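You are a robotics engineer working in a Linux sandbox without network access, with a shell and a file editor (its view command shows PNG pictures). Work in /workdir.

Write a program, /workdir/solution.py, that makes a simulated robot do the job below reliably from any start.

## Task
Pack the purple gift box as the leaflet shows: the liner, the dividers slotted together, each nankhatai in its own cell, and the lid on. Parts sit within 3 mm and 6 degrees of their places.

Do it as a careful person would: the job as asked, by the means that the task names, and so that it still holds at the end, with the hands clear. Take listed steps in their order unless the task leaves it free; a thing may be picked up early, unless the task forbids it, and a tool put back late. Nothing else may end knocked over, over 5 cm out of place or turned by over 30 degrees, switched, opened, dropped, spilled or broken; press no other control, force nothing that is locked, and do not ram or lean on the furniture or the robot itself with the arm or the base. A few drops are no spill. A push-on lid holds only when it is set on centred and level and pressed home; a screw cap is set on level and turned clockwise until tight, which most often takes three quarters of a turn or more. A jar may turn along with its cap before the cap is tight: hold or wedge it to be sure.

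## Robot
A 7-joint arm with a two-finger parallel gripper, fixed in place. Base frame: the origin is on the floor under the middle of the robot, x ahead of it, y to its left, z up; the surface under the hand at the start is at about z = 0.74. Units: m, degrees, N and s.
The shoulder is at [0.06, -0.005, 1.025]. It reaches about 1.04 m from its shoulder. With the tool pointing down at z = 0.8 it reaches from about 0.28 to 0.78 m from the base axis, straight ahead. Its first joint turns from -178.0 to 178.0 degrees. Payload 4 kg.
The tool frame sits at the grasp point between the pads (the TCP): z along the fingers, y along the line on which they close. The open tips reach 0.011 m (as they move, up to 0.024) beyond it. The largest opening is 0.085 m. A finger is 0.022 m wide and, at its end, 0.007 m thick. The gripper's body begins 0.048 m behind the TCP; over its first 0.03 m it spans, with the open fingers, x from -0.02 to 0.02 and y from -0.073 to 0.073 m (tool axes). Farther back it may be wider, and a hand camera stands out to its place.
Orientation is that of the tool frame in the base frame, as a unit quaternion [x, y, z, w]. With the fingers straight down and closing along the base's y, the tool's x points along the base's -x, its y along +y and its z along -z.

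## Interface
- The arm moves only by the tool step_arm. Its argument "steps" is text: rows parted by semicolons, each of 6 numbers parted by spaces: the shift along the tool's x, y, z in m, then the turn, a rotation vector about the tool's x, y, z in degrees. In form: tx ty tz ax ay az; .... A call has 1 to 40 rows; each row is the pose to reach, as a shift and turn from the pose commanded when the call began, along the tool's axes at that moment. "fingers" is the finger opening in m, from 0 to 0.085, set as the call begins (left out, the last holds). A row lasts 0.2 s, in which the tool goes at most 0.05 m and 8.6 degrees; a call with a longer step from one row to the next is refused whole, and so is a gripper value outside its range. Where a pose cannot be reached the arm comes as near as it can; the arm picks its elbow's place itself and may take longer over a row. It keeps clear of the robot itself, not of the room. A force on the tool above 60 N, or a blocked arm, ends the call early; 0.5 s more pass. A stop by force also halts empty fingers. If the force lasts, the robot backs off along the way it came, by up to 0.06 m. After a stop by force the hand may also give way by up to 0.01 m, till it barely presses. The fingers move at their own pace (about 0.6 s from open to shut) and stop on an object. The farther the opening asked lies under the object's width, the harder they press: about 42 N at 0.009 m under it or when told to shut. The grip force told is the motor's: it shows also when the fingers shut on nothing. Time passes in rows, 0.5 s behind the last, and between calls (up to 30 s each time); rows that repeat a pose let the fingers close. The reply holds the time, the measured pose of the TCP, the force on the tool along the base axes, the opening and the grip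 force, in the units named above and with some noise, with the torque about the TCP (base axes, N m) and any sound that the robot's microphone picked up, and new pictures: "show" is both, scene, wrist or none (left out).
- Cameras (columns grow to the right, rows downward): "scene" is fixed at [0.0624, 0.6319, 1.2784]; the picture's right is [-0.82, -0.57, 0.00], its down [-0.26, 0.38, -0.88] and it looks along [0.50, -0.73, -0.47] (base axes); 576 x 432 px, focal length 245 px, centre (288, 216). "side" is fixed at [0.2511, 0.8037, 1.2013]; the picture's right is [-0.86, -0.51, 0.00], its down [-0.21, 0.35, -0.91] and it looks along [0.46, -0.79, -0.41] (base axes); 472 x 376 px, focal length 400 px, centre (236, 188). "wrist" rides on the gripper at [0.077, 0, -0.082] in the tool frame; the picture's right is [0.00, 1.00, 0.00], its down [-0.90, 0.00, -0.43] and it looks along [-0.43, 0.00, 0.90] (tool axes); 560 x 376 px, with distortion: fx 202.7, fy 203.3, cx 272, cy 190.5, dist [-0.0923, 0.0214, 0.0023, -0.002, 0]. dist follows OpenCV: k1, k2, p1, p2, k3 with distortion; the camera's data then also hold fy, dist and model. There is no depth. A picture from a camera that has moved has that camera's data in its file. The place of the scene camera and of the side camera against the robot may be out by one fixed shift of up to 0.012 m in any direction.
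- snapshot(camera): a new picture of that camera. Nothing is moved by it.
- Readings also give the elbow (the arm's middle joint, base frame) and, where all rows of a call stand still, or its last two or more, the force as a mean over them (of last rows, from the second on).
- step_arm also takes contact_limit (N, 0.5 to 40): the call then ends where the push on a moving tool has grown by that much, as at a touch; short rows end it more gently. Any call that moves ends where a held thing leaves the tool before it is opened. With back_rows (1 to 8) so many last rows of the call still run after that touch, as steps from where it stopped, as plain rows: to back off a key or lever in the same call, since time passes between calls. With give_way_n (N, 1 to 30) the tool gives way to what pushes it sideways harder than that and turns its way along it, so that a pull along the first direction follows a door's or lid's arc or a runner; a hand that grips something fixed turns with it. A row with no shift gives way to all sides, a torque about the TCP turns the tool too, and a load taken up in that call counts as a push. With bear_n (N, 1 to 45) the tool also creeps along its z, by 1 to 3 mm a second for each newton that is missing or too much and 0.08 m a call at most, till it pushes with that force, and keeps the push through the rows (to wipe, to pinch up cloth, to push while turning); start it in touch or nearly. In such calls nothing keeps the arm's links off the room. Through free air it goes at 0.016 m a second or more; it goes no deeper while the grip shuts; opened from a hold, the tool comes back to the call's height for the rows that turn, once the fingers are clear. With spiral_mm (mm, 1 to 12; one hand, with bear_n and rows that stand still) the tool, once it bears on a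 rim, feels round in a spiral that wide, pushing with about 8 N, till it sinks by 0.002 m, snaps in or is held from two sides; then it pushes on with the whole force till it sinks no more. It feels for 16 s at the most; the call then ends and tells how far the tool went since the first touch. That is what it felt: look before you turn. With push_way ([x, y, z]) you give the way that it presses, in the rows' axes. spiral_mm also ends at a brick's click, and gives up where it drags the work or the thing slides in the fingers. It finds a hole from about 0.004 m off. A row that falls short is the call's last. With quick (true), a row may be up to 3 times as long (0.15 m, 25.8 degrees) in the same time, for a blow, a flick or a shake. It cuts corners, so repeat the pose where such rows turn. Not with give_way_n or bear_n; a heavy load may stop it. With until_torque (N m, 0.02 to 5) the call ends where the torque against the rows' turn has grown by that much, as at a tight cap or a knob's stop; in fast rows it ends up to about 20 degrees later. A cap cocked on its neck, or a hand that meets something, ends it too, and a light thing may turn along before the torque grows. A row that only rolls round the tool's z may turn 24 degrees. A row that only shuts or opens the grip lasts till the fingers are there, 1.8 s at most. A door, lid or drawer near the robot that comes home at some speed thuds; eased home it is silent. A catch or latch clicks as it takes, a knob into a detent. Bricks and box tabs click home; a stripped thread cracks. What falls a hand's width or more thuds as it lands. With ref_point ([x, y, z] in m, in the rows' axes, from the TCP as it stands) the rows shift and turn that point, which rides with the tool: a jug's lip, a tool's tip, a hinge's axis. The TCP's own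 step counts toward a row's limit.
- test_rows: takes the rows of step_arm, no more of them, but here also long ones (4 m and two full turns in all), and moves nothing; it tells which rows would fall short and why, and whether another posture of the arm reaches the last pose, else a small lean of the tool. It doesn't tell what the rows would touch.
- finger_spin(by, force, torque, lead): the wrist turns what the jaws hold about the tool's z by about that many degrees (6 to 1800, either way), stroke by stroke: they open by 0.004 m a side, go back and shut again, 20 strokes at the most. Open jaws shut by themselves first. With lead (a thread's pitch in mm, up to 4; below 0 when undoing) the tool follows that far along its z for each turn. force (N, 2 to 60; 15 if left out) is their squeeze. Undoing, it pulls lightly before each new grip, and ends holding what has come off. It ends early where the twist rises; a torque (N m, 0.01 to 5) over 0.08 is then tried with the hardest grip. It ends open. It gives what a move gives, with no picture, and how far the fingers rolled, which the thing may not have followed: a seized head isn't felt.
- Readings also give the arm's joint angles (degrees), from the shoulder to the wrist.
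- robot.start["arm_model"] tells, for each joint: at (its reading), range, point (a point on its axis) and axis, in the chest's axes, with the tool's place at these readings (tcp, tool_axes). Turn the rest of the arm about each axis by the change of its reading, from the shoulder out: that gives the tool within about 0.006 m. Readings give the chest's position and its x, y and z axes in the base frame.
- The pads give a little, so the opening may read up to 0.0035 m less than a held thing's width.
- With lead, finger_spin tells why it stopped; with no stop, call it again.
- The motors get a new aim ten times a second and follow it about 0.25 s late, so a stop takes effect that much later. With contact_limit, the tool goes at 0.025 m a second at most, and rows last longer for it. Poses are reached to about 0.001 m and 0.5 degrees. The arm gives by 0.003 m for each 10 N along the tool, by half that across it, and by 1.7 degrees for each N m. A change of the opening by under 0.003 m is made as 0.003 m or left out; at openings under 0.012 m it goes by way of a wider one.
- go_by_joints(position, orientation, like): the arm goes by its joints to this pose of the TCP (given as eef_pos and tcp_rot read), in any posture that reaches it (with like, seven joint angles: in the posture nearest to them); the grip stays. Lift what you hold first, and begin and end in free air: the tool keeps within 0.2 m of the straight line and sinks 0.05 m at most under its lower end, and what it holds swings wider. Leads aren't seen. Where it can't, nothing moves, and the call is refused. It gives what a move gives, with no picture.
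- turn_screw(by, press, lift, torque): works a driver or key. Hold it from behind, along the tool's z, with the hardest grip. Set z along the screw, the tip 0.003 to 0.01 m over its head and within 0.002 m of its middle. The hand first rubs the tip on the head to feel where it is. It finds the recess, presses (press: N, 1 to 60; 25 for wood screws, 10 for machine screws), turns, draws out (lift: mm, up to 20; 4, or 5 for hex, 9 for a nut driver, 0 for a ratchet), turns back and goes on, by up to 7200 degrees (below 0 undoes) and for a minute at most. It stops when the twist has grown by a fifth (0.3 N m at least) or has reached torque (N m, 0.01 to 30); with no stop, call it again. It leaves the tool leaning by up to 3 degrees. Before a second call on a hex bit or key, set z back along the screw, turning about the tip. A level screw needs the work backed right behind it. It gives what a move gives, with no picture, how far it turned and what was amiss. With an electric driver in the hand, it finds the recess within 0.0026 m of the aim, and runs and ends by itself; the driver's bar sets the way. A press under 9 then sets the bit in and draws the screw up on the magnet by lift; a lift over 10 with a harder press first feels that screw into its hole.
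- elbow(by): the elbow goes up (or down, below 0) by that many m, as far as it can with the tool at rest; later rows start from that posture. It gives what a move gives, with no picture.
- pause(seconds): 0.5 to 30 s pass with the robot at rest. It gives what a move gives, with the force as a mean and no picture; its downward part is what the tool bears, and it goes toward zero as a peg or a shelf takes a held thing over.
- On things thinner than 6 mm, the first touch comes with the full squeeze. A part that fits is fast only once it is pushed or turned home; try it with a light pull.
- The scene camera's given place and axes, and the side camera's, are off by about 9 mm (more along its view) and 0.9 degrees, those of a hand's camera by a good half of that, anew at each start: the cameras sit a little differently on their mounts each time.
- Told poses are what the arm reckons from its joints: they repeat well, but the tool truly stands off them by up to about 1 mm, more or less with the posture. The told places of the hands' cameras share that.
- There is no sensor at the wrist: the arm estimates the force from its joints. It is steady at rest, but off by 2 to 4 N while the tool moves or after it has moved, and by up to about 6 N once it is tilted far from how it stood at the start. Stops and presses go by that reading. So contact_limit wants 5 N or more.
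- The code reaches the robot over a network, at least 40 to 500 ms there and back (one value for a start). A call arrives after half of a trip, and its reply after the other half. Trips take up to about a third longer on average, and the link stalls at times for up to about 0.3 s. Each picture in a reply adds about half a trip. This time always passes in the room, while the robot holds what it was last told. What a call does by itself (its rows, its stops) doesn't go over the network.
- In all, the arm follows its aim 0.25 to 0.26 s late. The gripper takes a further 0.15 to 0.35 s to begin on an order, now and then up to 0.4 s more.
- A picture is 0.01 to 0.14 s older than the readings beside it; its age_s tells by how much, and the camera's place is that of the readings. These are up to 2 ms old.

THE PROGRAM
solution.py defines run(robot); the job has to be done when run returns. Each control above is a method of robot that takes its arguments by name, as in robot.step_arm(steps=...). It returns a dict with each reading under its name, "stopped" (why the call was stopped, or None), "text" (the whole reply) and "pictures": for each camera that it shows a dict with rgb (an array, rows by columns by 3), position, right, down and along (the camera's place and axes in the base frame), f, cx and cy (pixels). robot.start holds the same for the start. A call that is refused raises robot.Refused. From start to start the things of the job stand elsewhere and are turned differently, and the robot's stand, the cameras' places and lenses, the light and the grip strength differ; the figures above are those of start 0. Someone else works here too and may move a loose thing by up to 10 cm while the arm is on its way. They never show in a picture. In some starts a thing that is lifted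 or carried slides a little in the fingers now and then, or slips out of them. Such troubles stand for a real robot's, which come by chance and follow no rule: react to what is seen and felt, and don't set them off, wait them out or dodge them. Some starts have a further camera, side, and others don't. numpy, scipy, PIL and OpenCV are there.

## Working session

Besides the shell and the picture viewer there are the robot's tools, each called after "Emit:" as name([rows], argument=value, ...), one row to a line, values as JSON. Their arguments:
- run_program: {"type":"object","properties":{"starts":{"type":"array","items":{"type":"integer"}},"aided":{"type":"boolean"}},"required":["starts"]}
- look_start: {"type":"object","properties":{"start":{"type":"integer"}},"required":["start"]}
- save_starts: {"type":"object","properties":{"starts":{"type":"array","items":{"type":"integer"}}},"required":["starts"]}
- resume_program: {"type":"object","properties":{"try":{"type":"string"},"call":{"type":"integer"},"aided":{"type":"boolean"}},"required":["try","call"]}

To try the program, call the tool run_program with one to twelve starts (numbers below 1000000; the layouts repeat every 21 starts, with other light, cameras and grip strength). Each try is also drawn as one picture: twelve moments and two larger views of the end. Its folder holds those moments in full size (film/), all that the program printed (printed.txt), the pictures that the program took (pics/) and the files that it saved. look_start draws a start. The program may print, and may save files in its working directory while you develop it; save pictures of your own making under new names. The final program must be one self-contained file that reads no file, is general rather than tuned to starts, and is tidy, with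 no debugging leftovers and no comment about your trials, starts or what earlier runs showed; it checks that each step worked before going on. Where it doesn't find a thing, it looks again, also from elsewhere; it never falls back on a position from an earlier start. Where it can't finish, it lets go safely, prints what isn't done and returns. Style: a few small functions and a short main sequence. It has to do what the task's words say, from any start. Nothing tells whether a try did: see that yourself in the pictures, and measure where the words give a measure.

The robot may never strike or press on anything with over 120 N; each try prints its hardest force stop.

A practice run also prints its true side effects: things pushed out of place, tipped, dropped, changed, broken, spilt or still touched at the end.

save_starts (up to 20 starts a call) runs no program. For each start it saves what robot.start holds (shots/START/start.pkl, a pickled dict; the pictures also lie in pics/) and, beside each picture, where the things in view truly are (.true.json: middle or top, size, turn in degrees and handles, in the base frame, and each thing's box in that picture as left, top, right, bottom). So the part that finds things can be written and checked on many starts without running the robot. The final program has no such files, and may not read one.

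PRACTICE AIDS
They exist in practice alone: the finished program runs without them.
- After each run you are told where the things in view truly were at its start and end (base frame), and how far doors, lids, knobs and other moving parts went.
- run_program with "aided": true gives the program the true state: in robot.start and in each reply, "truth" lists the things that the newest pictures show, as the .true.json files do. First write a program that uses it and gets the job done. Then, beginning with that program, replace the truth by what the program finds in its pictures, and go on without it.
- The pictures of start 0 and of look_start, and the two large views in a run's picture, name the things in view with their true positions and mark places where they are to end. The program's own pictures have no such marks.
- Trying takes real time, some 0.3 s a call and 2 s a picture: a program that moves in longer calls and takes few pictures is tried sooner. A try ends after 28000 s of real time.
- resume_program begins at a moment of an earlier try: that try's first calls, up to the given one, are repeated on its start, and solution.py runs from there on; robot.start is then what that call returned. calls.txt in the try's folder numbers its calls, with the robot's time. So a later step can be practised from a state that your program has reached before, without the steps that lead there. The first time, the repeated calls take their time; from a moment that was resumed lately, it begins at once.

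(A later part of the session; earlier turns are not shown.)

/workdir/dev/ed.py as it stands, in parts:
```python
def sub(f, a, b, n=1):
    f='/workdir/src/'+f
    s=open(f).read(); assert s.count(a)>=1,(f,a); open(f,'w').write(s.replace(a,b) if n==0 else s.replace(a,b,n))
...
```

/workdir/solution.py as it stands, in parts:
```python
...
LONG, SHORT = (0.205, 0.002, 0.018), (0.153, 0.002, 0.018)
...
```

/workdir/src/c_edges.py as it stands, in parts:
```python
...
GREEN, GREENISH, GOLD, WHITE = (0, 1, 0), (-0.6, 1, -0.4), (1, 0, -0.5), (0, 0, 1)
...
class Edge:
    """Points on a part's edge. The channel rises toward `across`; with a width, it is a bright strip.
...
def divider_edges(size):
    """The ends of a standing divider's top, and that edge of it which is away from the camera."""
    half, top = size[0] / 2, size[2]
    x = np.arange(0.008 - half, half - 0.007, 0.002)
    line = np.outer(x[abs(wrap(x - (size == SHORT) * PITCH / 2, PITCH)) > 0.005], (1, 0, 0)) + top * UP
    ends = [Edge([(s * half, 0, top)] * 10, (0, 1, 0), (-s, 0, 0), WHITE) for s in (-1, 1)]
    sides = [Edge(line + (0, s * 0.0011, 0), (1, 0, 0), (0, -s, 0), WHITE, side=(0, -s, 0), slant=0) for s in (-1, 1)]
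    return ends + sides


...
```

```bash
cd /workdir; python3 - <<'E'
exec(open('/workdir/dev/ed.py').read())
sub('c_edges.py','''    ends = [Edge([(s * half, 0, top)] * 10, (0, 1, 0), (-s, 0, 0), WHITE) for s in (-1, 1)]
''','''    end = half + 0.0003 * (size == LONG)  # seen at a slant, a long one's end shows a little farther out
    ends = [Edge([(s * end, 0, top)] * 10, (0, 1, 0), (-s, 0, 0), WHITE) for s in (-1, 1)]
''')
E
dev/build.sh; wc solution.py; cat src/e_bench.py
```

```text
 1824 11485 89425 solution.py


# ---------------------------------------------------------------- the bench: where things are, and ways between them
CLEAR = TABLE + 0.075   # the hand and its load travel above this height
OVERVIEWS = ((0.43, 32, (60, 20, -20)), (0.36, 14, (-45, 0, 45, 90)), (0.56, 34, (55, 25, -5, -35)))
BLOCKS = dict(box=wall_blocks(BOX) + solid_blocks((*BOX[:2], FLOOR)), liner=wall_blocks(LINER),
              lid=solid_blocks(LID) + solid_blocks((0.032, 0.032, 0.046)),
              rack=solid_blocks(RACK) + [((x - 0.005, -0.063, 0), (x + 0.005, 0.063, 0.014)) for x in (-0.065, 0.065)])


def ways_to_rest(rough, old_yaw):
    """How the liner or the lid may rest after a fall, if it shows about there: on top of something, or aslant."""
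    aside = [level(rough[:3, 3], old_yaw) @ pose(shift) for shift in 0.02 * corners((1, 1))]
    for T in (rough, level(rough[:3, 3], old_yaw), *aside):
        yield from (raised(T, height) for height in (FLOOR, BOX[2], FLOOR + LINER[2]))
        for way, angle in product(range(0, 360, 45), (7, 12)):
            aslant = T @ pose(turn=at(level(np.zeros(3), way), (angle, 0, 0)))
            yield raised(aslant, T[2, 3] - at(aslant, corners(LID))[:, 2].min())


class Bench:
    def __init__(self, arm):
        self.arm, self.where, self.loose = arm, {}, {'liner', 'lid'}
        self.racked, self.seated = [], []  # dividers as (pose, size); the seated ones in the liner's frame
        self.cakes, self.filled = [], []   # loose cakes, and the cells that have theirs
        self.refuge = None                 # the tool pose at which the thing in the hand can be put down
        self.failures, self.dice = 0, np.random.default_rng(0)

    def whim(self):
        """A cost to add to a grip, so that a step that keeps failing is not tried the same way again."""
        return self.dice.uniform(0, 8) * (self.failures > 1)

    def dividers(self):
        return self.racked + [(self.where['liner'] @ seat, size) for seat, size in self.seated]

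    def solids(self, but=None):
        """The poses and blocks of the things that a hand has to keep clear of."""
        return ([(T, BLOCKS[name]) for name, T in self.where.items() if name != but]
                + [(T, solid_blocks(size)) for T, size in self.dividers()])

    def overviews(self):
        """Pictures of the whole table; each time it is asked, with more of them from elsewhere."""
        arm, views = self.arm, []
        for radius, lean, bearings in OVERVIEWS:
            if arm.aim[2, 3] < 0.95:
                arm.rise(0.95 - arm.aim[2, 3], fingers=0.085)
            views = views + [arm.look(hand(arm.polar(radius, b, 1.1), b, lean), fingers=0.085) for b in bearings]
            yield views

    def survey(self):
        """Finds the things, and the mount and white balance of the camera."""
        arm = self.arm
        arm.unfold(60)
        for views in self.overviews():
            balance(arm.eye, views)
            plan = Plan(views, (0.6, 0.1), 0.72, TABLE + 0.012, 0.004)
            self.where = {name: plan.find(name) for name in BLOCKS}
            if all(T is not None for T in self.where.values()) and (close := self.calibrate()):
                self.table = self.where['lid'][2, 3] = self.where['rack'][2, 3] = self.where['box'][2, 3]
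                self.leaflet = find_leaflet(views + close, self.where['box'], self.where['rack'])
                self.clearing = self.bare_spot(plan, (0.24, 0.07), self.where['liner'][:3, 3])
                return list_cakes(self, views, (0.6, 0.25), 0.6)
        raise Trouble('the parts are not all to be seen')

    def calibrate(self):
        """Looks at the box from all round. Gives the pictures if they agree with each other."""
        arm, box = self.arm, self.where['box']
        bearing = arm.bearing(box[:3, 3])
        spot = level(arm.polar(min(norm(box[:2, 3] - arm.shoulder[:2]), 0.72), bearing, 0), bearing)
        views = [arm.look(hand(at(spot, p), bearing + heading, lean)) for p, heading, lean in (
            ((-0.08, 0, 0.89), -100, 0), ((-0.04, -0.04, 0.88), -50, 25), ((-0.01, 0, 0.86), 0, 30),
            ((-0.07, 0, 0.89), 0, 0), ((-0.04, 0.04, 0.88), 50, 25), ((-0.08, 0, 0.89), 100, 0))]
        poses, share = calibrate(arm.eye, views, [(self.where[name], EDGES[name]) for name in ('box', 'liner')])
        self.where['box'], self.where['liner'] = poses
        print('cal', share, (inv(arm.eye.told) @ arm.eye.mount)[:3, 3] * 1e3, poses[0][:3, 3], yaw_of(poses[0]))  #D
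        return views if share > SEEN else None

    def plan(self, views, centre, half, height, step=0.004):
        """A plan that leaves out what is printed on the leaflet."""
        face = self.leaflet @ pose(turn=(60, 0, 0)) @ pose((0, LEAFLET[1] / 2, -0.002))
        return Plan(views, centre, half, height, step, [(face, solid_blocks((*LEAFLET, 0.002)), 0.001)])

    def bare_spot(self, plan, size, near):
        """The pose of a bare patch of the table in easy reach, and near a point if it can be."""
        radius = norm((plan.points - self.arm.shoulder)[..., :2])
        ahead = at(inv(self.leaflet), plan.points)[..., 1] < -0.1
        ease = np.float32(np.exp(-((radius - 0.55) / 0.25) ** 2) - norm(plan.points - near) + ahead)
        bare = plan.masks['table'] + plan.masks['gold']
        T, _ = plan.rectangle([(bare, -1, 0, 1), (bare, 0, 0.03, 0.3), (ease, -1, 0, 0.3)], size)
        print('   bare', '%.2f' % _, T[:3, 3], yaw_of(T))  #D
        return raised(T, self.table - TABLE)

    def spot(self, name, views, rigour=1.0):
        """Roughly where these views show a thing, turned as nearly as can be as it was; None if they do not."""
        old = self.where[name]
        z = self.table if name in self.loose else old[2, 3]
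        T = self.plan(views, old[:3, 3], min(0.15 + 0.13 * len(views), 0.7), z + 0.014).find(name, rigour)
        return None if T is None else level((*T[:2, 3], z), yaw_of(old) + wrap(yaw_of(T) - yaw_of(old), 180))

    def track(self, name, view, screens=()):
        """Measures a thing anew in this view, where it was or else where it shows. Tells whether it did."""
        T, share = fit(view, self.where[name], EDGES[name], FLAT, screens)
        if share < SURE and (rough := self.spot(name, [view], 0.5)) is not None:
            T, share = best_fit([(T, share), fit(view, rough, EDGES[name], FLAT, screens, WIDE)])
            if share < SURE and name in self.loose:
                starts = ways_to_rest(rough, yaw_of(self.where[name]))
                fallen = best_fit(fit(view, start, EDGES[name], LOOSE, screens, WIDE) for start in starts)
                T, share = fallen if fallen[1] > share + 0.15 else (T, share)
        print('   track', name, '%.2f' % share, (T[:3, 3] - self.where[name][:3, 3]) * 1e3, '%.2f' % wrap(yaw_of(T) - yaw_of(self.where[name])), '%.1f' % tilt_of(T))  #D
        if share > (0.55 if name in self.loose else SEEN):
            self.where[name] = T
            if name == 'liner' and name not in self.loose:
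                self.where['box'] = raised(T, -FLOOR)
            return True
        return False

    def unmoved(self, name, view, screens):
        return shows_at(view, self.where[name], EDGES[name], screens)

    def above(self, p, height=0.12):
        """A pose from which the camera looks down on p."""
        bearing = self.arm.bearing(p)
        lean = np.interp(norm(p[:2] - self.arm.shoulder[:2]), (0.25, 0.5, 0.75, 0.98), (-10, 20, 20, 50))
        return self.in_front(hand(at(level(p, bearing), (-0.05, 0, height)), bearing, lean))

    def look_at(self, p, height=0.12):
        self.arm.unwind()
        try:
            return self.look(self.above(p, height), fingers=0.085)
        except Trouble:
            self.arm.unwind(stuck=True)
            return self.look(self.above(p, height), fingers=0.085)

    def searches(self, p, *heights):
        """Ever wider sets of pictures in which to look for a thing that was at p."""
        yield from ([self.look_at(p, height)] for height in (*heights, 0.26))
        yield from self.overviews()

    def locate(self, name):
        """Goes to look at a thing, and searches for it if it is not there. Gives the view that shows it."""
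        searches = self.searches(self.where[name][:3, 3])
        for _ in range(7):
            before = self.where[name][:3, 3]
            view = self.look_at(before, 0.13)
            if not self.track(name, view):
                rough = next((T for views in searches if (T := self.spot(name, views)) is not None), None)
                if rough is None:
                    break
                self.where[name] = level(rough[:3, 3], yaw_of(self.where[name]))
            elif norm(self.where[name][:3, 3] - before) < 0.04:
                return view
        raise Trouble(f'the {name} is not to be seen')

    def off_leaflet(self, points):
        """The distance of points from the leaflet and the space behind it."""
        p = at(inv(self.leaflet), points)
        return np.maximum(abs(p[..., 0]) - LEAFLET[0] / 2, p @ np.cross((1, 0, 0), SLOPE))

    def bulk(self, T):
        """Points of the hand and its load with the tool at T."""
        return at(T, np.r_[hand_points(0.085), self.arm.load])

    def in_front(self, T):
        """T, drawn back until the hand is in reach and in front of the leaflet's plane."""
        ahead = at(inv(self.leaflet), self.bulk(T)) @ np.cross((1, 0, 0), SLOPE)
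        return self.arm.in_reach(pose(self.leaflet[:3, 1] * min(0.0, ahead.min() - 0.015) / SLOPE[2]) @ T)

    def way(self, T):
        """Waypoints to T: up, across in front of the leaflet, and down."""
        arm = self.arm
        if norm((inv(arm.aim) @ T)[:3, 3]) < 0.035 and norm(turn_of(inv(arm.aim) @ T)) < 8:
            return [T]
        start, end = (raised(P, max(0.0, CLEAR - self.bulk(P)[:, 2].min())) for P in (arm.aim, T))
        points = [arm.in_reach(start), self.in_front(start), self.in_front(end), arm.in_reach(end)]
        return [P for P, Q in zip(points, [arm.aim] + points) if not np.allclose(P, Q) and not np.allclose(P, T)] + [T]

    def go(self, T, **options):
        self.arm.move(*self.way(T), **options)

    def look(self, T, **options):
        return self.arm.look(*self.way(T), **options)

    def put_down(self):
        self.go(raised(self.refuge, 0.025))
        self.arm.lower(self.refuge, 6, pace=0.005)
        if self.arm.gap < WALL - 0.0005:  # lets a divider's foot down on the table, and rights it again
            self.arm.release(0.012)
            self.arm.grip(0.0)

    def free_hand(self):
        """Puts down what the hand holds, opens it and rises."""
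        arm = self.arm
        if arm.holding:
            with suppress(Trouble):
                self.put_down()
        arm.release(min(arm.gap + 0.012, 0.085))
        arm.rise(max(0.0, CLEAR - self.bulk(arm.aim)[:, 2].min()), pace=0.02)


class Relief:
    """How high things stand round a spot, on a millimetre grid."""

    def __init__(self, bench, centre, but=None):
        self.corner, self.maps = centre[:2] - 0.35, {}
        tops = [at(T, corners(np.subtract(high, low))[[0, 1, 3, 2]] + (*np.add(low, high)[:2] / 2, high[2]))
                for T, blocks in bench.solids(but) for low, high in blocks]
        cakes = [cake.p for cake in bench.cakes if cake is not but]
        cakes += [at(bench.where['liner'], cell) for cell in bench.filled]
        circle = np.array([at(level((0, 0, 0), a), (1, 0, 0)) for a in range(0, 360, 15)])
        tops += [p + r * circle + z * UP for p in cakes
                 for r, z in ((0.021, 0.019), (0.0195, 0.022), (0.017, 0.025), (0.013, 0.028))]
        self.heights = np.full((700, 700), TABLE, np.float32)
        for top in sorted(tops, key=lambda top: top[:, 2].max()):
            cv2.fillConvexPoly(self.heights, self.cells(top), float(top[:, 2].max()))

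    def cells(self, points):
        return np.round((points[:, :2] - self.corner) * 1000).astype(np.int32)

    def rise(self, points, margin):
        """How far these points have to rise to be clear of all that stands within margin (mm) of them."""
        if margin not in self.maps:
            disc = cv2.getStructuringElement(cv2.MORPH_ELLIPSE, (2 * margin + 1,) * 2)
            self.maps[margin] = cv2.dilate(self.heights, disc)
        j, i = np.clip(self.cells(points), 0, 699).T
        return np.max(self.maps[margin][i, j] - points[:, 2])


def find_leaflet(views, box, rack):
    """The leaflet's pose. It stands behind the box, as seen from the rack."""
    behind = box if at(inv(box), rack[:3, 3])[1] < 0 else box @ level((0, 0, 0), 180)
    along, up = np.linspace(-1, 1, 15) * LEAFLET[0] / 2, np.linspace(0.01, 0.08, 6)
    rim = [np.outer(along, (1, 0, 0))] + [x * np.array((1, 0, 0)) + np.outer(up, SLOPE) for x in along[[0, -1]]]
    out = np.repeat([-SLOPE, (-1, 0, 0), (1, 0, 0)], [len(r) for r in rim], 0) * 0.008
    poses = np.array([behind @ level((x, y, 0), yaw) for x in np.arange(-0.16, 0.16, 0.008)
                      for y in np.arange(0.08, 0.28, 0.008) for yaw in range(-24, 25, 3)])
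    inner, outer = (np.einsum('nij,kj->nki', poses[:, :3, :3], np.concatenate(rim) + s * out) + poses[:, None, :3, 3]
                    for s in (-1, 1))
    score = 0
    for view in views:
        table = view.colours()['table'].astype(np.float32)
        score = score + np.sum((view.sample(table, outer) - view.sample(table, inner)) * view.framed(outer), 1)
    T = poses[score.argmax()]
    view = max(views, key=lambda v: Sighting(v, T, leaflet_edges(), 1).expected.sum())
    print('leaflet', fit(view, T, leaflet_edges())[1], T[:3, 3], yaw_of(T), score.max())  #D
    return fit(view, T, leaflet_edges())[0]
```

Emit:
run_program(starts=[312,314,315,316,318,319,320,321,322,324,325,327])

```text
start 312: the program ran to its end; ended at 758 s after 360 calls; force stops 0; side effects: none; picture: runs/060_start312/film.png
truly, at the start (base frame, m): gift box middle [0.707, 0.073, 0.748], turned -42.0 degrees; gold liner middle [0.764, -0.235, 0.752], turned -40.0 degrees; long divider middle [0.618, -0.046, 0.755], turned -45.0 degrees; long divider middle [0.6, -0.065, 0.755], turned -45.0 degrees; short divider middle [0.581, -0.083, 0.755], turned -45.0 degrees; short divider middle [0.563, -0.101, 0.755], turned -45.0 degrees; short divider middle [0.544, -0.12, 0.755], turned -45.0 degrees; pistachio nankhatai middle [0.438, -0.009, 0.754], turned -55.0 degrees; pistachio nankhatai middle [0.404, 0.235, 0.758], turned -45.0 degrees; pistachio nankhatai middle [0.453, 0.283, 0.758], turned -45.0 degrees; pistachio nankhatai middle [0.293, 0.317, 0.754], turned 157.0 degrees; rose nankhatai middle [0.406, 0.137, 0.758], turned -45.0 degrees; rose nankhatai middle [0.454, 0.185, 0.758], turned -45.0 degrees; rose nankhatai middle [0.313, 0.103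, 0.754], turned 165.0 degrees; rose nankhatai middle [0.489, 0.342, 0.758], turned -6.0 degrees; cocoa nankhatai middle [0.465, 0.074, 0.758], turned 158.0 degrees
truly, at the end (base frame, m): gift box middle [0.709, 0.072, 0.748], turned -42.0 degrees; gold liner middle [0.71, 0.072, 0.756], turned -42.0 degrees; short divider middle [0.71, 0.072, 0.753], turned 48.0 degrees; short divider middle [0.748, 0.037, 0.753], turned 48.0 degrees; short divider middle [0.671, 0.107, 0.753], turned 48.0 degrees; pistachio nankhatai middle [0.803, 0.058, 0.758], turned -76.0 degrees; pistachio nankhatai middle [0.687, 0.163, 0.758], turned -61.0 degrees; pistachio nankhatai middle [0.618, 0.085, 0.758], turned 105.0 degrees; rose nankhatai middle [0.768, 0.019, 0.758], turned -109.0 degrees; rose nankhatai middle [0.652, 0.125, 0.758], turned -112.0 degrees; rose nankhatai middle [0.656, 0.051, 0.758], turned -56.0 degrees; rose nankhatai middle [0.764, 0.094, 0.758], turned -12.0 degrees; cocoa nankhatai middle [0.695, 0.016, 0.758], turned 179.0 degrees; cocoa nankhatai middle [0.726, 0.128, 0.758], turned 127.0 degrees; cocoa nankhatai middle [0.73, 0.055, 0.758], turned 103.0 degrees; cocoa nankhatai middle [0.69, 0.089, 0.758], turned -65.0 degrees

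start 314: the program ran to its end; ended at 655 s after 355 calls; force stops 0; side effects: none; picture: runs/060_start314/film.png
truly, at the start (base frame, m): gift box middle [0.688, -0.147, 0.748], turned -87.0 degrees; gold liner middle [0.513, -0.425, 0.752], turned -95.0 degrees; long divider middle [0.556, -0.171, 0.755], turned -85.0 degrees; long divider middle [0.531, -0.173, 0.755], turned -85.0 degrees; short divider middle [0.505, -0.175, 0.755], turned -85.0 degrees; short divider middle [0.479, -0.178, 0.755], turned -85.0 degrees; short divider middle [0.453, -0.18, 0.755], turned -85.0 degrees; pistachio nankhatai middle [0.581, 0.276, 0.754], turned -30.0 degrees; pistachio nankhatai middle [0.647, 0.192, 0.758], turned -57.0 degrees; pistachio nankhatai middle [0.437, 0.187, 0.754], turned -42.0 degrees; pistachio nankhatai middle [0.738, 0.18, 0.758], turned -90.0 degrees; rose nankhatai middle [0.528, 0.15, 0.758], turned -55.0 degrees; rose nankhatai middle [0.602, 0.11, 0.758], turned -90.0 degrees; rose nankhatai middle [0.918, 0.181, 0.754], turned -35.0 degrees; rose nankhatai middle [0.738, 0.11, 0.758], turned -90.0 degrees; cocoa nankhatai middle [0.534, 0.04, 0.758], turned -90.0 degrees
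truly, at the end (base frame, m): gift box middle [0.688, -0.147, 0.748], turned -87.0 degrees; gold liner middle [0.688, -0.147, 0.756], turned -87.0 degrees; long divider middle [0.714, -0.145, 0.753], turned -87.0 degrees; long divider middle [0.662, -0.148, 0.753], turned -87.0 degrees; short divider middle [0.687, -0.146, 0.753], turned 3.0 degrees; short divider middle [0.691, -0.199, 0.753], turned 3.0 degrees; short divider middle [0.685, -0.095, 0.753], turned 3.0 degrees; pistachio nankhatai middle [0.633, -0.071, 0.758], turned -67.0 degrees; pistachio nankhatai middle [0.744, -0.222, 0.758], turned -105.0 degrees; pistachio nankhatai middle [0.64, -0.227, 0.758], turned -98.0 degrees; pistachio nankhatai middle [0.736, -0.066, 0.758], turned -116.0 degrees; rose nankhatai middle [0.635, -0.123, 0.758], turned -73.0 degrees; rose nankhatai middle [0.693, -0.225, 0.758], turned -172.0 degrees; rose nankhatai middle [0.742, -0.168, 0.758], turned -45.0 degrees; rose nankhatai middle [0.684, -0.069, 0.758], turned -174.0 degrees; cocoa nankhatai middle [0.689, -0.172, 0.758], turned -139.0 degrees

start 315: the program ran to its end; ended at 741 s after 373 calls; force stops 0; side effects: none; picture: runs/060_start315/film.png
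truly, at the start (base frame, m): gift box middle [0.728, -0.001, 0.748], turned -85.0 degrees; gold liner middle [0.55, -0.29, 0.752], turned -87.0 degrees; long divider middle [0.608, -0.007, 0.755], turned -90.0 degrees; long divider middle [0.582, -0.007, 0.755], turned -90.0 degrees; short divider middle [0.556, -0.007, 0.755], turned -90.0 degrees; short divider middle [0.53, -0.006, 0.755], turned -90.0 degrees; short divider middle [0.504, -0.006, 0.755], turned -90.0 degrees; pistachio nankhatai middle [0.98, 0.367, 0.754], turned 56.0 degrees; pistachio nankhatai middle [0.677, 0.327, 0.758], turned 120.0 degrees; pistachio nankhatai middle [0.761, 0.335, 0.758], turned -176.0 degrees; pistachio nankhatai middle [0.639, 0.432, 0.754], turned -171.0 degrees; rose nankhatai middle [0.584, 0.26, 0.758], turned -90.0 degrees; rose nankhatai middle [0.652, 0.26, 0.758], turned -90.0 degrees; rose nankhatai middle [0.728, 0.173, 0.758], turned -35.0 degrees; rose nankhatai middle [0.889, 0.313, 0.754], turned -59.0 degrees; cocoa nankhatai middle [0.58, 0.334, 0.758], turned 20.0 degrees
truly, at the end (base frame, m): gift box middle [0.729, -0.001, 0.748], turned -86.0 degrees; gold liner middle [0.729, -0.001, 0.756], turned -86.0 degrees; long divider middle [0.755, 0.0, 0.753], turned 94.0 degrees; long divider middle [0.703, -0.003, 0.753], turned 94.0 degrees; short divider middle [0.729, -0.001, 0.753], turned 4.0 degrees; short divider middle [0.733, -0.053, 0.753], turned -176.0 degrees; short divider middle [0.726, 0.05, 0.753], turned -176.0 degrees; pistachio nankhatai middle [0.777, 0.081, 0.758], turned 82.0 degrees; pistachio nankhatai middle [0.683, -0.082, 0.758], turned 82.0 degrees; pistachio nankhatai middle [0.786, -0.074, 0.758], turned 117.0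 degrees; pistachio nankhatai middle [0.672, 0.073, 0.758], turned 154.0 degrees; rose nankhatai middle [0.735, -0.078, 0.758], turned -129.0 degrees; rose nankhatai middle [0.723, 0.077, 0.758], turned -110.0 degrees; rose nankhatai middle [0.782, -0.023, 0.758], turned -47.0 degrees; rose nankhatai middle [0.676, 0.022, 0.758], turned -29.0 degrees; cocoa nankhatai middle [0.727, 0.024, 0.758], turned -52.0 degrees

start 316: the program ran to its end; ended at 602 s after 340 calls; force stops 0; side effects: none; picture: runs/060_start316/film.png
truly, at the start (base frame, m): gift box middle [0.742, -0.01, 0.748], turned -81.0 degrees; gold liner middle [0.576, -0.283, 0.752], turned -89.0 degrees; long divider middle [0.606, 0.002, 0.755], turned -90.0 degrees; long divider middle [0.58, 0.002, 0.755], turned -90.0 degrees; short divider middle [0.554, 0.002, 0.755], turned -90.0 degrees; short divider middle [0.528, 0.002, 0.755], turned -90.0 degrees; short divider middle [0.502, 0.002, 0.755], turned -90.0 degrees; pistachio nankhatai middle [0.588, 0.302, 0.758], turned 26.0 degrees; pistachio nankhatai middle [0.652, 0.33, 0.758], turned -90.0 degrees; pistachio nankhatai middle [0.635, 0.454, 0.754], turned -15.0 degrees; pistachio nankhatai middle [0.783, 0.317, 0.758], turned 29.0 degrees; rose nankhatai middle [0.488, 0.28, 0.754], turned 90.0 degrees; rose nankhatai middle [0.652, 0.26, 0.758], turned -90.0 degrees; rose nankhatai middle [0.756, 0.245, 0.758], turned -3.0 degrees; rose nankhatai middle [0.562, 0.402, 0.754], turned 148.0 degrees; cocoa nankhatai middle [0.509, 0.189, 0.754], turned 163.0 degrees
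truly, at the end (base frame, m): gift box middle [0.743, -0.009, 0.748], turned -81.0 degrees; gold liner middle [0.743, -0.009, 0.756], turned -81.0 degrees; long divider middle [0.769, -0.005, 0.753], turned 99.0 degrees; long divider middle [0.717, -0.013, 0.753], turned 99.0 degrees; short divider middle [0.743, -0.009, 0.753], turned -172.0 degrees; short divider middle [0.751, -0.06, 0.753], turned -171.0 degrees; short divider middle [0.735, 0.042, 0.753], turned -171.0 degrees; pistachio nankhatai middle [0.704, -0.094, 0.758], turned -11.0 degrees; pistachio nankhatai middle [0.68, 0.06, 0.758], turned -112.0 degrees; pistachio nankhatai middle [0.806, -0.078, 0.758], turned -92.0 degrees; pistachio nankhatai middle [0.782, 0.076, 0.758], turned 60.0 degrees; rose nankhatai middle [0.687, 0.009, 0.758], turned 65.0 degrees; rose nankhatai middle [0.731, 0.068, 0.758], turned -106.0 degrees; rose nankhatai middle [0.799, -0.026, 0.758], turned -44.0 degrees; rose nankhatai middle [0.755, -0.086, 0.758], turned 101.0 degrees; cocoa nankhatai middle [0.696, -0.043, 0.758], turned 151.0 degrees

start 318: the program ran to its end; ended at 707 s after 358 calls; force stops 0; side effects: none; picture: runs/060_start318/film.png
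truly, at the start (base frame, m): gift box middle [0.745, -0.102, 0.748], turned -89.0 degrees; gold liner middle [0.579, -0.353, 0.752], turned -86.0 degrees; long divider middle [0.603, -0.113, 0.755], turned -92.0 degrees; long divider middle [0.577, -0.112, 0.755], turned -92.0 degrees; short divider middle [0.551, -0.112, 0.755], turned -92.0 degrees; short divider middle [0.525, -0.111, 0.755], turned -92.0 degrees; short divider middle [0.499, -0.11, 0.755], turned -92.0 degrees; pistachio nankhatai middle [0.492, 0.069, 0.754], turned -171.0 degrees; pistachio nankhatai middle [0.672, 0.222, 0.758], turned -177.0 degrees; pistachio nankhatai middle [0.58, 0.339, 0.754], turned -95.0 degrees; pistachio nankhatai middle [0.976, 0.25, 0.754], turned -68.0 degrees; rose nankhatai middle [0.674, 0.379, 0.754], turned -37.0 degrees; rose nankhatai middle [0.652, 0.16, 0.758], turned -90.0 degrees; rose nankhatai middle [0.72, 0.099, 0.758], turned -74.0 degrees; rose nankhatai middle [0.788, 0.16, 0.758], turned -90.0 degrees; cocoa nankhatai middle [0.501, 0.136, 0.754], turned 177.0 degrees
truly, at the end (base frame, m): gift box middle [0.746, -0.102, 0.748], turned -89.0 degrees; gold liner middle [0.746, -0.103, 0.756], turned -89.0 degrees; long divider middle [0.772, -0.102, 0.753], turned -89.0 degrees; long divider middle [0.72, -0.103, 0.753], turned -89.0 degrees; short divider middle [0.746, -0.103, 0.753], turned 1.0 degrees; short divider middle [0.747, -0.154, 0.753], turned 1.0 degrees; short divider middle [0.745, -0.05, 0.753], turned 1.0 degrees; pistachio nankhatai middle [0.696, -0.182, 0.758], turned 150.0 degrees; pistachio nankhatai middle [0.799, -0.18, 0.758], turned 135.0 degrees; pistachio nankhatai middle [0.692, -0.026, 0.758], turned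 -126.0 degrees; pistachio nankhatai middle [0.796, -0.024, 0.758], turned -35.0 degrees; rose nankhatai middle [0.744, -0.025, 0.758], turned -69.0 degrees; rose nankhatai middle [0.693, -0.078, 0.758], turned -118.0 degrees; rose nankhatai middle [0.748, -0.181, 0.758], turned -95.0 degrees; rose nankhatai middle [0.798, -0.128, 0.758], turned -115.0 degrees; cocoa nankhatai middle [0.695, -0.13, 0.758], turned 161.0 degrees

start 319: the program ran to its end; ended at 670 s after 357 calls; force stops 0; side effects: none; picture: runs/060_start319/film.png
truly, at the start (base frame, m): gift box middle [0.647, -0.092, 0.748], turned -95.0 degrees; gold liner middle [0.455, -0.398, 0.752], turned -88.0 degrees; long divider middle [0.503, -0.093, 0.755], turned -89.0 degrees; long divider middle [0.477, -0.093, 0.755], turned -89.0 degrees; short divider middle [0.451, -0.093, 0.755], turned -89.0 degrees; short divider middle [0.425, -0.094, 0.755], turned -89.0 degrees; short divider middle [0.399, -0.094, 0.755], turned -89.0 degrees; pistachio nankhatai middle [0.388, 0.09, 0.754], turned -96.0 degrees; pistachio nankhatai middle [0.491, 0.192, 0.758], turned -67.0 degrees; pistachio nankhatai middle [0.474, 0.292, 0.754], turned -31.0 degrees; pistachio nankhatai middle [0.675, 0.237, 0.758], turned -76.0 degrees; rose nankhatai middle [0.415, 0.194, 0.754], turned 169.0 degrees; rose nankhatai middle [0.552, 0.16, 0.758], turned -90.0 degrees; rose nankhatai middle [0.54, 0.36, 0.754], turned 99.0 degrees; rose nankhatai middle [0.877, 0.29, 0.754], turned -49.0 degrees; cocoa nankhatai middle [0.48, 0.11, 0.758], turned -4.0 degrees
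truly, at the end (base frame, m): gift box middle [0.647, -0.092, 0.748], turned -96.0 degrees; gold liner middle [0.647, -0.091, 0.756], turned -96.0 degrees; long divider middle [0.673, -0.093, 0.753], turned -96.0 degrees; long divider middle [0.621, -0.088, 0.753], turned -96.0 degrees; short divider middle [0.647, -0.091, 0.753], turned -6.0 degrees; short divider middle [0.641, -0.142, 0.753], turned -6.0 degrees; short divider middle [0.652, -0.039, 0.753], turned -6.0 degrees; pistachio nankhatai middle [0.587, -0.164, 0.758], turned -132.0 degrees; pistachio nankhatai middle [0.602, -0.008, 0.758], turned -97.0 degrees; pistachio nankhatai middle [0.691, -0.173, 0.758], turned -90.0 degrees; pistachio nankhatai middle [0.707, -0.018, 0.758], turned -104.0 degrees; rose nankhatai middle [0.598, -0.059, 0.758], turned 142.0 degrees; rose nankhatai middle [0.639, -0.168, 0.758], turned -128.0 degrees; rose nankhatai middle [0.654, -0.013, 0.758], turned 55.0 degrees; rose nankhatai middle [0.696, -0.122, 0.758], turned -90.0 degrees; cocoa nankhatai middle [0.593, -0.111, 0.758], turned -24.0 degrees

start 320: the program ran to its end; ended at 678 s after 345 calls; force stops 0; side effects: none; picture: runs/060_start320/film.png
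truly, at the start (base frame, m): gift box middle [0.702, -0.114, 0.748], turned -86.0 degrees; gold liner middle [0.507, -0.356, 0.752], turned -86.0 degrees; long divider middle [0.556, -0.098, 0.755], turned -90.0 degrees; long divider middle [0.53, -0.098, 0.755], turned -90.0 degrees; short divider middle [0.504, -0.098, 0.755], turned -90.0 degrees; short divider middle [0.478, -0.098, 0.755], turned -90.0 degrees; short divider middle [0.452, -0.098, 0.755], turned -90.0 degrees; pistachio nankhatai middle [0.434, 0.166, 0.754], turned -154.0 degrees; pistachio nankhatai middle [0.606, 0.072, 0.758], turned 66.0 degrees; pistachio nankhatai middle [0.644, 0.227, 0.758], turned -114.0 degrees; pistachio nankhatai middle [0.748, 0.108, 0.758], turned 71.0 degrees; rose nankhatai middle [0.917, 0.191, 0.754], turned -18.0 degrees; rose nankhatai middle [0.602, 0.16, 0.758], turned -90.0 degrees; rose nankhatai middle [0.53, 0.222, 0.758], turned 71.0 degrees; rose nankhatai middle [0.436, 0.08, 0.754], turned 88.0 degrees; cocoa nankhatai middle [0.534, 0.09, 0.758], turned -90.0 degrees
truly, at the end (base frame, m): gift box middle [0.702, -0.114, 0.748], turned -86.0 degrees; gold liner middle [0.702, -0.113, 0.756], turned -86.0 degrees; long divider middle [0.728, -0.111, 0.753], turned -86.0 degrees; long divider middle [0.676, -0.115, 0.753], turned -86.0 degrees; short divider middle [0.702, -0.113, 0.753], turned 4.0 degrees; short divider middle [0.706, -0.165, 0.753], turned 4.0 degrees; short divider middle [0.699, -0.061, 0.753], turned 5.0 degrees; pistachio nankhatai middle [0.656, -0.195, 0.758], turned 171.0 degrees; pistachio nankhatai middle [0.645, -0.04, 0.758], turned 45.0 degrees; pistachio nankhatai middle [0.76, -0.188, 0.758], turned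 -161.0 degrees; pistachio nankhatai middle [0.749, -0.032, 0.758], turned 36.0 degrees; rose nankhatai middle [0.756, -0.136, 0.758], turned 15.0 degrees; rose nankhatai middle [0.696, -0.036, 0.758], turned -101.0 degrees; rose nankhatai middle [0.708, -0.191, 0.758], turned -41.0 degrees; rose nankhatai middle [0.649, -0.091, 0.758], turned 81.0 degrees; cocoa nankhatai middle [0.653, -0.144, 0.758], turned -97.0 degrees

start 321: the program ran to its end; ended at 712 s after 354 calls; force stops 0; side effects: none; picture: runs/060_start321/film.png
truly, at the start (base frame, m): gift box middle [0.689, -0.064, 0.748], turned -100.0 degrees; gold liner middle [0.52, -0.328, 0.752], turned -82.0 degrees; long divider middle [0.554, -0.032, 0.755], turned -89.0 degrees; long divider middle [0.528, -0.032, 0.755], turned -89.0 degrees; short divider middle [0.502, -0.032, 0.755], turned -89.0 degrees; short divider middle [0.476, -0.033, 0.755], turned -89.0 degrees; short divider middle [0.45, -0.033, 0.755], turned -89.0 degrees; pistachio nankhatai middle [0.596, 0.42, 0.754], turned 90.0 degrees; pistachio nankhatai middle [0.431, 0.188, 0.754], turned -116.0 degrees; pistachio nankhatai middle [0.635, 0.275, 0.758], turned 71.0 degrees; pistachio nankhatai middle [0.926, 0.267, 0.754], turned 113.0 degrees; rose nankhatai middle [0.52, 0.172, 0.758], turned 6.0 degrees; rose nankhatai middle [0.602, 0.21, 0.758], turned -90.0 degrees; rose nankhatai middle [0.67, 0.21, 0.758], turned -90.0 degrees; rose nankhatai middle [0.457, 0.322, 0.754], turned -133.0 degrees; cocoa nankhatai middle [0.74, 0.251, 0.758], turned 12.0 degrees
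truly, at the end (base frame, m): gift box middle [0.689, -0.064, 0.748], turned -100.0 degrees; gold liner middle [0.689, -0.064, 0.756], turned -100.0 degrees; long divider middle [0.715, -0.068, 0.753], turned 80.0 degrees; long divider middle [0.663, -0.06, 0.753], turned 80.0 degrees; short divider middle [0.689, -0.064, 0.753], turned -9.0 degrees; short divider middle [0.68, -0.116, 0.753], turned -9.0 degrees; short divider middle [0.698, -0.013, 0.753], turned -10.0 degrees; pistachio nankhatai middle [0.727, -0.15, 0.758], turned 44.0 degrees; pistachio nankhatai middle [0.624, -0.132, 0.758], turned -156.0 degrees; pistachio nankhatai middle [0.651, 0.022, 0.758], turned 50.0 degrees; pistachio nankhatai middle [0.753, 0.005, 0.758], turned 171.0 degrees; rose nankhatai middle [0.642, -0.029, 0.758], turned -23.0 degrees; rose nankhatai middle [0.702, 0.013, 0.758], turned -101.0 degrees; rose nankhatai middle [0.736, -0.099, 0.758], turned -119.0 degrees; rose nankhatai middle [0.675, -0.141, 0.758], turned 178.0 degrees; cocoa nankhatai middle [0.744, -0.047, 0.758], turned -21.0 degrees

start 322: the program ran to its end; ended at 239 s after 106 calls; force stops 0; side effects: none; picture: runs/060_start322/film.png
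truly, at the start (base frame, m): gift box middle [0.632, -0.064, 0.748], turned -92.0 degrees; gold liner middle [0.483, -0.337, 0.752], turned -94.0 degrees; long divider middle [0.509, -0.068, 0.755], turned -87.0 degrees; long divider middle [0.483, -0.07, 0.755], turned -87.0 degrees; short divider middle [0.457, -0.071, 0.755], turned -87.0 degrees; short divider middle [0.431, -0.072, 0.755], turned -87.0 degrees; short divider middle [0.405, -0.074, 0.755], turned -87.0 degrees; pistachio nankhatai middle [0.545, 0.369, 0.754], turned -90.0 degrees; pistachio nankhatai middle [0.614, 0.28, 0.758], turned -179.0 degrees; pistachio nankhatai middle [0.892, 0.351, 0.754], turned -147.0 degrees; pistachio nankhatai middle [0.564, 0.466, 0.754], turned -132.0 degrees; rose nankhatai middle [0.389, 0.285, 0.754], turned -50.0 degrees; rose nankhatai middle [0.552, 0.21, 0.758], turned -90.0 degrees; rose nankhatai middle [0.49, 0.219, 0.758], turned 177.0 degrees; rose nankhatai middle [0.679, 0.234, 0.758], turned 28.0 degrees; cocoa nankhatai middle [0.494, 0.147, 0.758], turned -96.0 degrees
truly, at the end (base frame, m): gift box middle [0.641, -0.048, 0.748], turned -93.0 degrees; gold liner middle [0.527, -0.248, 0.764], turned -107.0 degrees; long divider middle [0.509, -0.068, 0.755], turned -87.0 degrees; long divider middle [0.483, -0.07, 0.755], turned -87.0 degrees; short divider middle [0.457, -0.071, 0.755], turned -87.0 degrees; short divider middle [0.431, -0.072, 0.755], turned -87.0 degrees; short divider middle [0.405, -0.074, 0.755], turned -87.0 degrees; pistachio nankhatai middle [0.545, 0.369, 0.754], turned -90.0 degrees; pistachio nankhatai middle [0.614, 0.28, 0.758], turned -179.0 degrees; pistachio nankhatai middle [0.892, 0.351, 0.754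], turned -147.0 degrees; pistachio nankhatai middle [0.564, 0.466, 0.754], turned -132.0 degrees; rose nankhatai middle [0.389, 0.285, 0.754], turned -50.0 degrees; rose nankhatai middle [0.552, 0.21, 0.758], turned -90.0 degrees; rose nankhatai middle [0.49, 0.219, 0.758], turned 177.0 degrees; rose nankhatai middle [0.679, 0.234, 0.758], turned 28.0 degrees; cocoa nankhatai middle [0.494, 0.147, 0.758], turned -96.0 degrees

start 324: the program ran to its end; ended at 640 s after 364 calls; force stops 0; side effects: none; picture: runs/060_start324/film.png
truly, at the start (base frame, m): gift box middle [0.621, 0.487, 0.748], turned 3.0 degrees; gold liner middle [0.869, 0.323, 0.752], turned 5.0 degrees; long divider middle [0.613, 0.353, 0.755], turned -5.0 degrees; long divider middle [0.61, 0.327, 0.755], turned -5.0 degrees; short divider middle [0.608, 0.301, 0.755], turned -5.0 degrees; short divider middle [0.606, 0.275, 0.755], turned -5.0 degrees; short divider middle [0.604, 0.249, 0.755], turned -5.0 degrees; pistachio nankhatai middle [0.245, 0.252, 0.754], turned -133.0 degrees; pistachio nankhatai middle [0.23, 0.673, 0.754], turned 73.0 degrees; pistachio nankhatai middle [0.312, 0.268, 0.754], turned -179.0 degrees; pistachio nankhatai middle [0.064, 0.417, 0.754], turned -168.0 degrees; rose nankhatai middle [0.34, 0.334, 0.758], turned 0.0 degrees; rose nankhatai middle [0.34, 0.402, 0.758], turned 0.0 degrees; rose nankhatai middle [0.41, 0.475, 0.758], turned 136.0 degrees; rose nankhatai middle [0.186, 0.426, 0.754], turned 94.0 degrees; cocoa nankhatai middle [0.26, 0.495, 0.758], turned 70.0 degrees
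truly, at the end (base frame, m): gift box middle [0.621, 0.487, 0.748], turned 3.0 degrees; gold liner middle [0.622, 0.488, 0.756], turned 3.0 degrees; long divider middle [0.62, 0.513, 0.753], turned 3.0 degrees; short divider middle [0.621, 0.487, 0.753], turned 93.0 degrees; short divider middle [0.569, 0.485, 0.753], turned 93.0 degrees; short divider middle [0.673, 0.49, 0.753], turned 93.0 degrees; pistachio nankhatai middle [0.547, 0.431, 0.758], turned 44.0 degrees; pistachio nankhatai middle [0.703, 0.439, 0.758], turned 134.0 degrees; rose nankhatai middle [0.645, 0.541, 0.758], turned 11.0 degrees; rose nankhatai middle [0.7, 0.492, 0.758], turned -24.0 degrees; rose nankhatai middle [0.599, 0.433, 0.758], turned 173.0 degrees; rose nankhatai middle [0.543, 0.483, 0.758], turned 38.0 degrees; cocoa nankhatai middle [0.647, 0.489, 0.758], turned 50.0 degrees; cocoa nankhatai middle [0.595, 0.485, 0.758], turned -90.0 degrees; cocoa nankhatai middle [0.593, 0.538, 0.758], turned 128.0 degrees; cocoa nankhatai middle [0.651, 0.437, 0.758], turned 115.0 degrees

start 325: the program ran to its end; ended at 625 s after 346 calls; force stops 0; side effects: none; picture: runs/060_start325/film.png
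truly, at the start (base frame, m): gift box middle [0.706, -0.083, 0.748], turned -89.0 degrees; gold liner middle [0.52, -0.361, 0.752], turned -90.0 degrees; long divider middle [0.553, -0.081, 0.755], turned -91.0 degrees; long divider middle [0.527, -0.081, 0.755], turned -91.0 degrees; short divider middle [0.501, -0.08, 0.755], turned -91.0 degrees; short divider middle [0.475, -0.08, 0.755], turned -91.0 degrees; short divider middle [0.449, -0.079, 0.755], turned -91.0 degrees; pistachio nankhatai middle [0.534, 0.23, 0.758], turned -90.0 degrees; pistachio nankhatai middle [0.602, 0.23, 0.758], turned -90.0 degrees; pistachio nankhatai middle [0.67, 0.23, 0.758], turned -90.0 degrees; pistachio nankhatai middle [0.738, 0.23, 0.758], turned -90.0 degrees; rose nankhatai middle [0.528, 0.122, 0.758], turned -102.0 degrees; rose nankhatai middle [0.602, 0.16, 0.758], turned -90.0 degrees; rose nankhatai middle [0.447, 0.265, 0.754], turned -133.0 degrees; rose nankhatai middle [0.737, 0.101, 0.758], turned -42.0 degrees; cocoa nankhatai middle [0.595, 0.395, 0.754], turned -98.0 degrees
truly, at the end (base frame, m): gift box middle [0.706, -0.083, 0.748], turned -89.0 degrees; gold liner middle [0.706, -0.083, 0.756], turned -89.0 degrees; long divider middle [0.732, -0.083, 0.753], turned -89.0 degrees; long divider middle [0.68, -0.084, 0.753], turned -89.0 degrees; short divider middle [0.706, -0.083, 0.753], turned 1.0 degrees; short divider middle [0.707, -0.135, 0.753], turned 1.0 degrees; short divider middle [0.705, -0.032, 0.753], turned 1.0 degrees; pistachio nankhatai middle [0.655, -0.163, 0.758], turned -131.0 degrees; pistachio nankhatai middle [0.653, -0.007, 0.758], turned -112.0 degrees; pistachio nankhatai middle [0.76, -0.161, 0.758], turned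 -155.0 degrees; pistachio nankhatai middle [0.756, -0.005, 0.758], turned -107.0 degrees; rose nankhatai middle [0.708, -0.162, 0.758], turned -132.0 degrees; rose nankhatai middle [0.704, -0.006, 0.758], turned -104.0 degrees; rose nankhatai middle [0.653, -0.059, 0.758], turned -168.0 degrees; rose nankhatai middle [0.759, -0.109, 0.758], turned -52.0 degrees; cocoa nankhatai middle [0.706, -0.058, 0.758], turned -179.0 degrees

start 327: the program ran to its end; ended at 681 s after 373 calls; force stops 0; side effects: none; picture: runs/060_start327/film.png
truly, at the start (base frame, m): gift box middle [0.716, 0.051, 0.748], turned -37.0 degrees; gold liner middle [0.777, -0.269, 0.752], turned -47.0 degrees; long divider middle [0.604, -0.03, 0.755], turned -45.0 degrees; long divider middle [0.585, -0.048, 0.755], turned -45.0 degrees; short divider middle [0.567, -0.066, 0.755], turned -45.0 degrees; short divider middle [0.549, -0.085, 0.755], turned -45.0 degrees; short divider middle [0.53, -0.103, 0.755], turned -45.0 degrees; pistachio nankhatai middle [0.309, 0.111, 0.754], turned -108.0 degrees; pistachio nankhatai middle [0.586, 0.536, 0.754], turned -36.0 degrees; pistachio nankhatai middle [0.26, 0.195, 0.754], turned 138.0 degrees; pistachio nankhatai middle [0.506, 0.32, 0.758], turned 43.0 degrees; rose nankhatai middle [0.361, 0.066, 0.754], turned 131.0 degrees; rose nankhatai middle [0.454, 0.185, 0.758], turned -45.0 degrees; rose nankhatai middle [0.379, 0.143, 0.758], turned -128.0 degrees; rose nankhatai middle [0.55, 0.281, 0.758], turned -45.0 degrees; cocoa nankhatai middle [0.455, 0.088, 0.758], turned -45.0 degrees
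truly, at the end (base frame, m): gift box middle [0.716, 0.051, 0.748], turned -37.0 degrees; gold liner middle [0.716, 0.051, 0.756], turned -37.0 degrees; long divider middle [0.732, 0.072, 0.753], turned -37.0 degrees; long divider middle [0.701, 0.03, 0.753], turned -37.0 degrees; short divider middle [0.716, 0.051, 0.753], turned 53.0 degrees; short divider middle [0.758, 0.019, 0.753], turned 53.0 degrees; short divider middle [0.675, 0.082, 0.753], turned 53.0 degrees; pistachio nankhatai middle [0.811, 0.045, 0.758], turned -13.0 degrees; pistachio nankhatai middle [0.623, 0.056, 0.758], turned -71.0 degrees; pistachio nankhatai middle [0.686, 0.139, 0.758], turned -20.0 degrees; pistachio nankhatai middle [0.748, -0.038, 0.758], turned 30.0 degrees; rose nankhatai middle [0.664, 0.024, 0.758], turned 173.0 degrees; rose nankhatai middle [0.654, 0.098, 0.758], turned -109.0 degrees; rose nankhatai middle [0.779, 0.004, 0.758], turned -158.0 degrees; rose nankhatai middle [0.769, 0.078, 0.758], turned -72.0 degrees; cocoa nankhatai middle [0.727, 0.109, 0.758], turned -2.0 degrees
```

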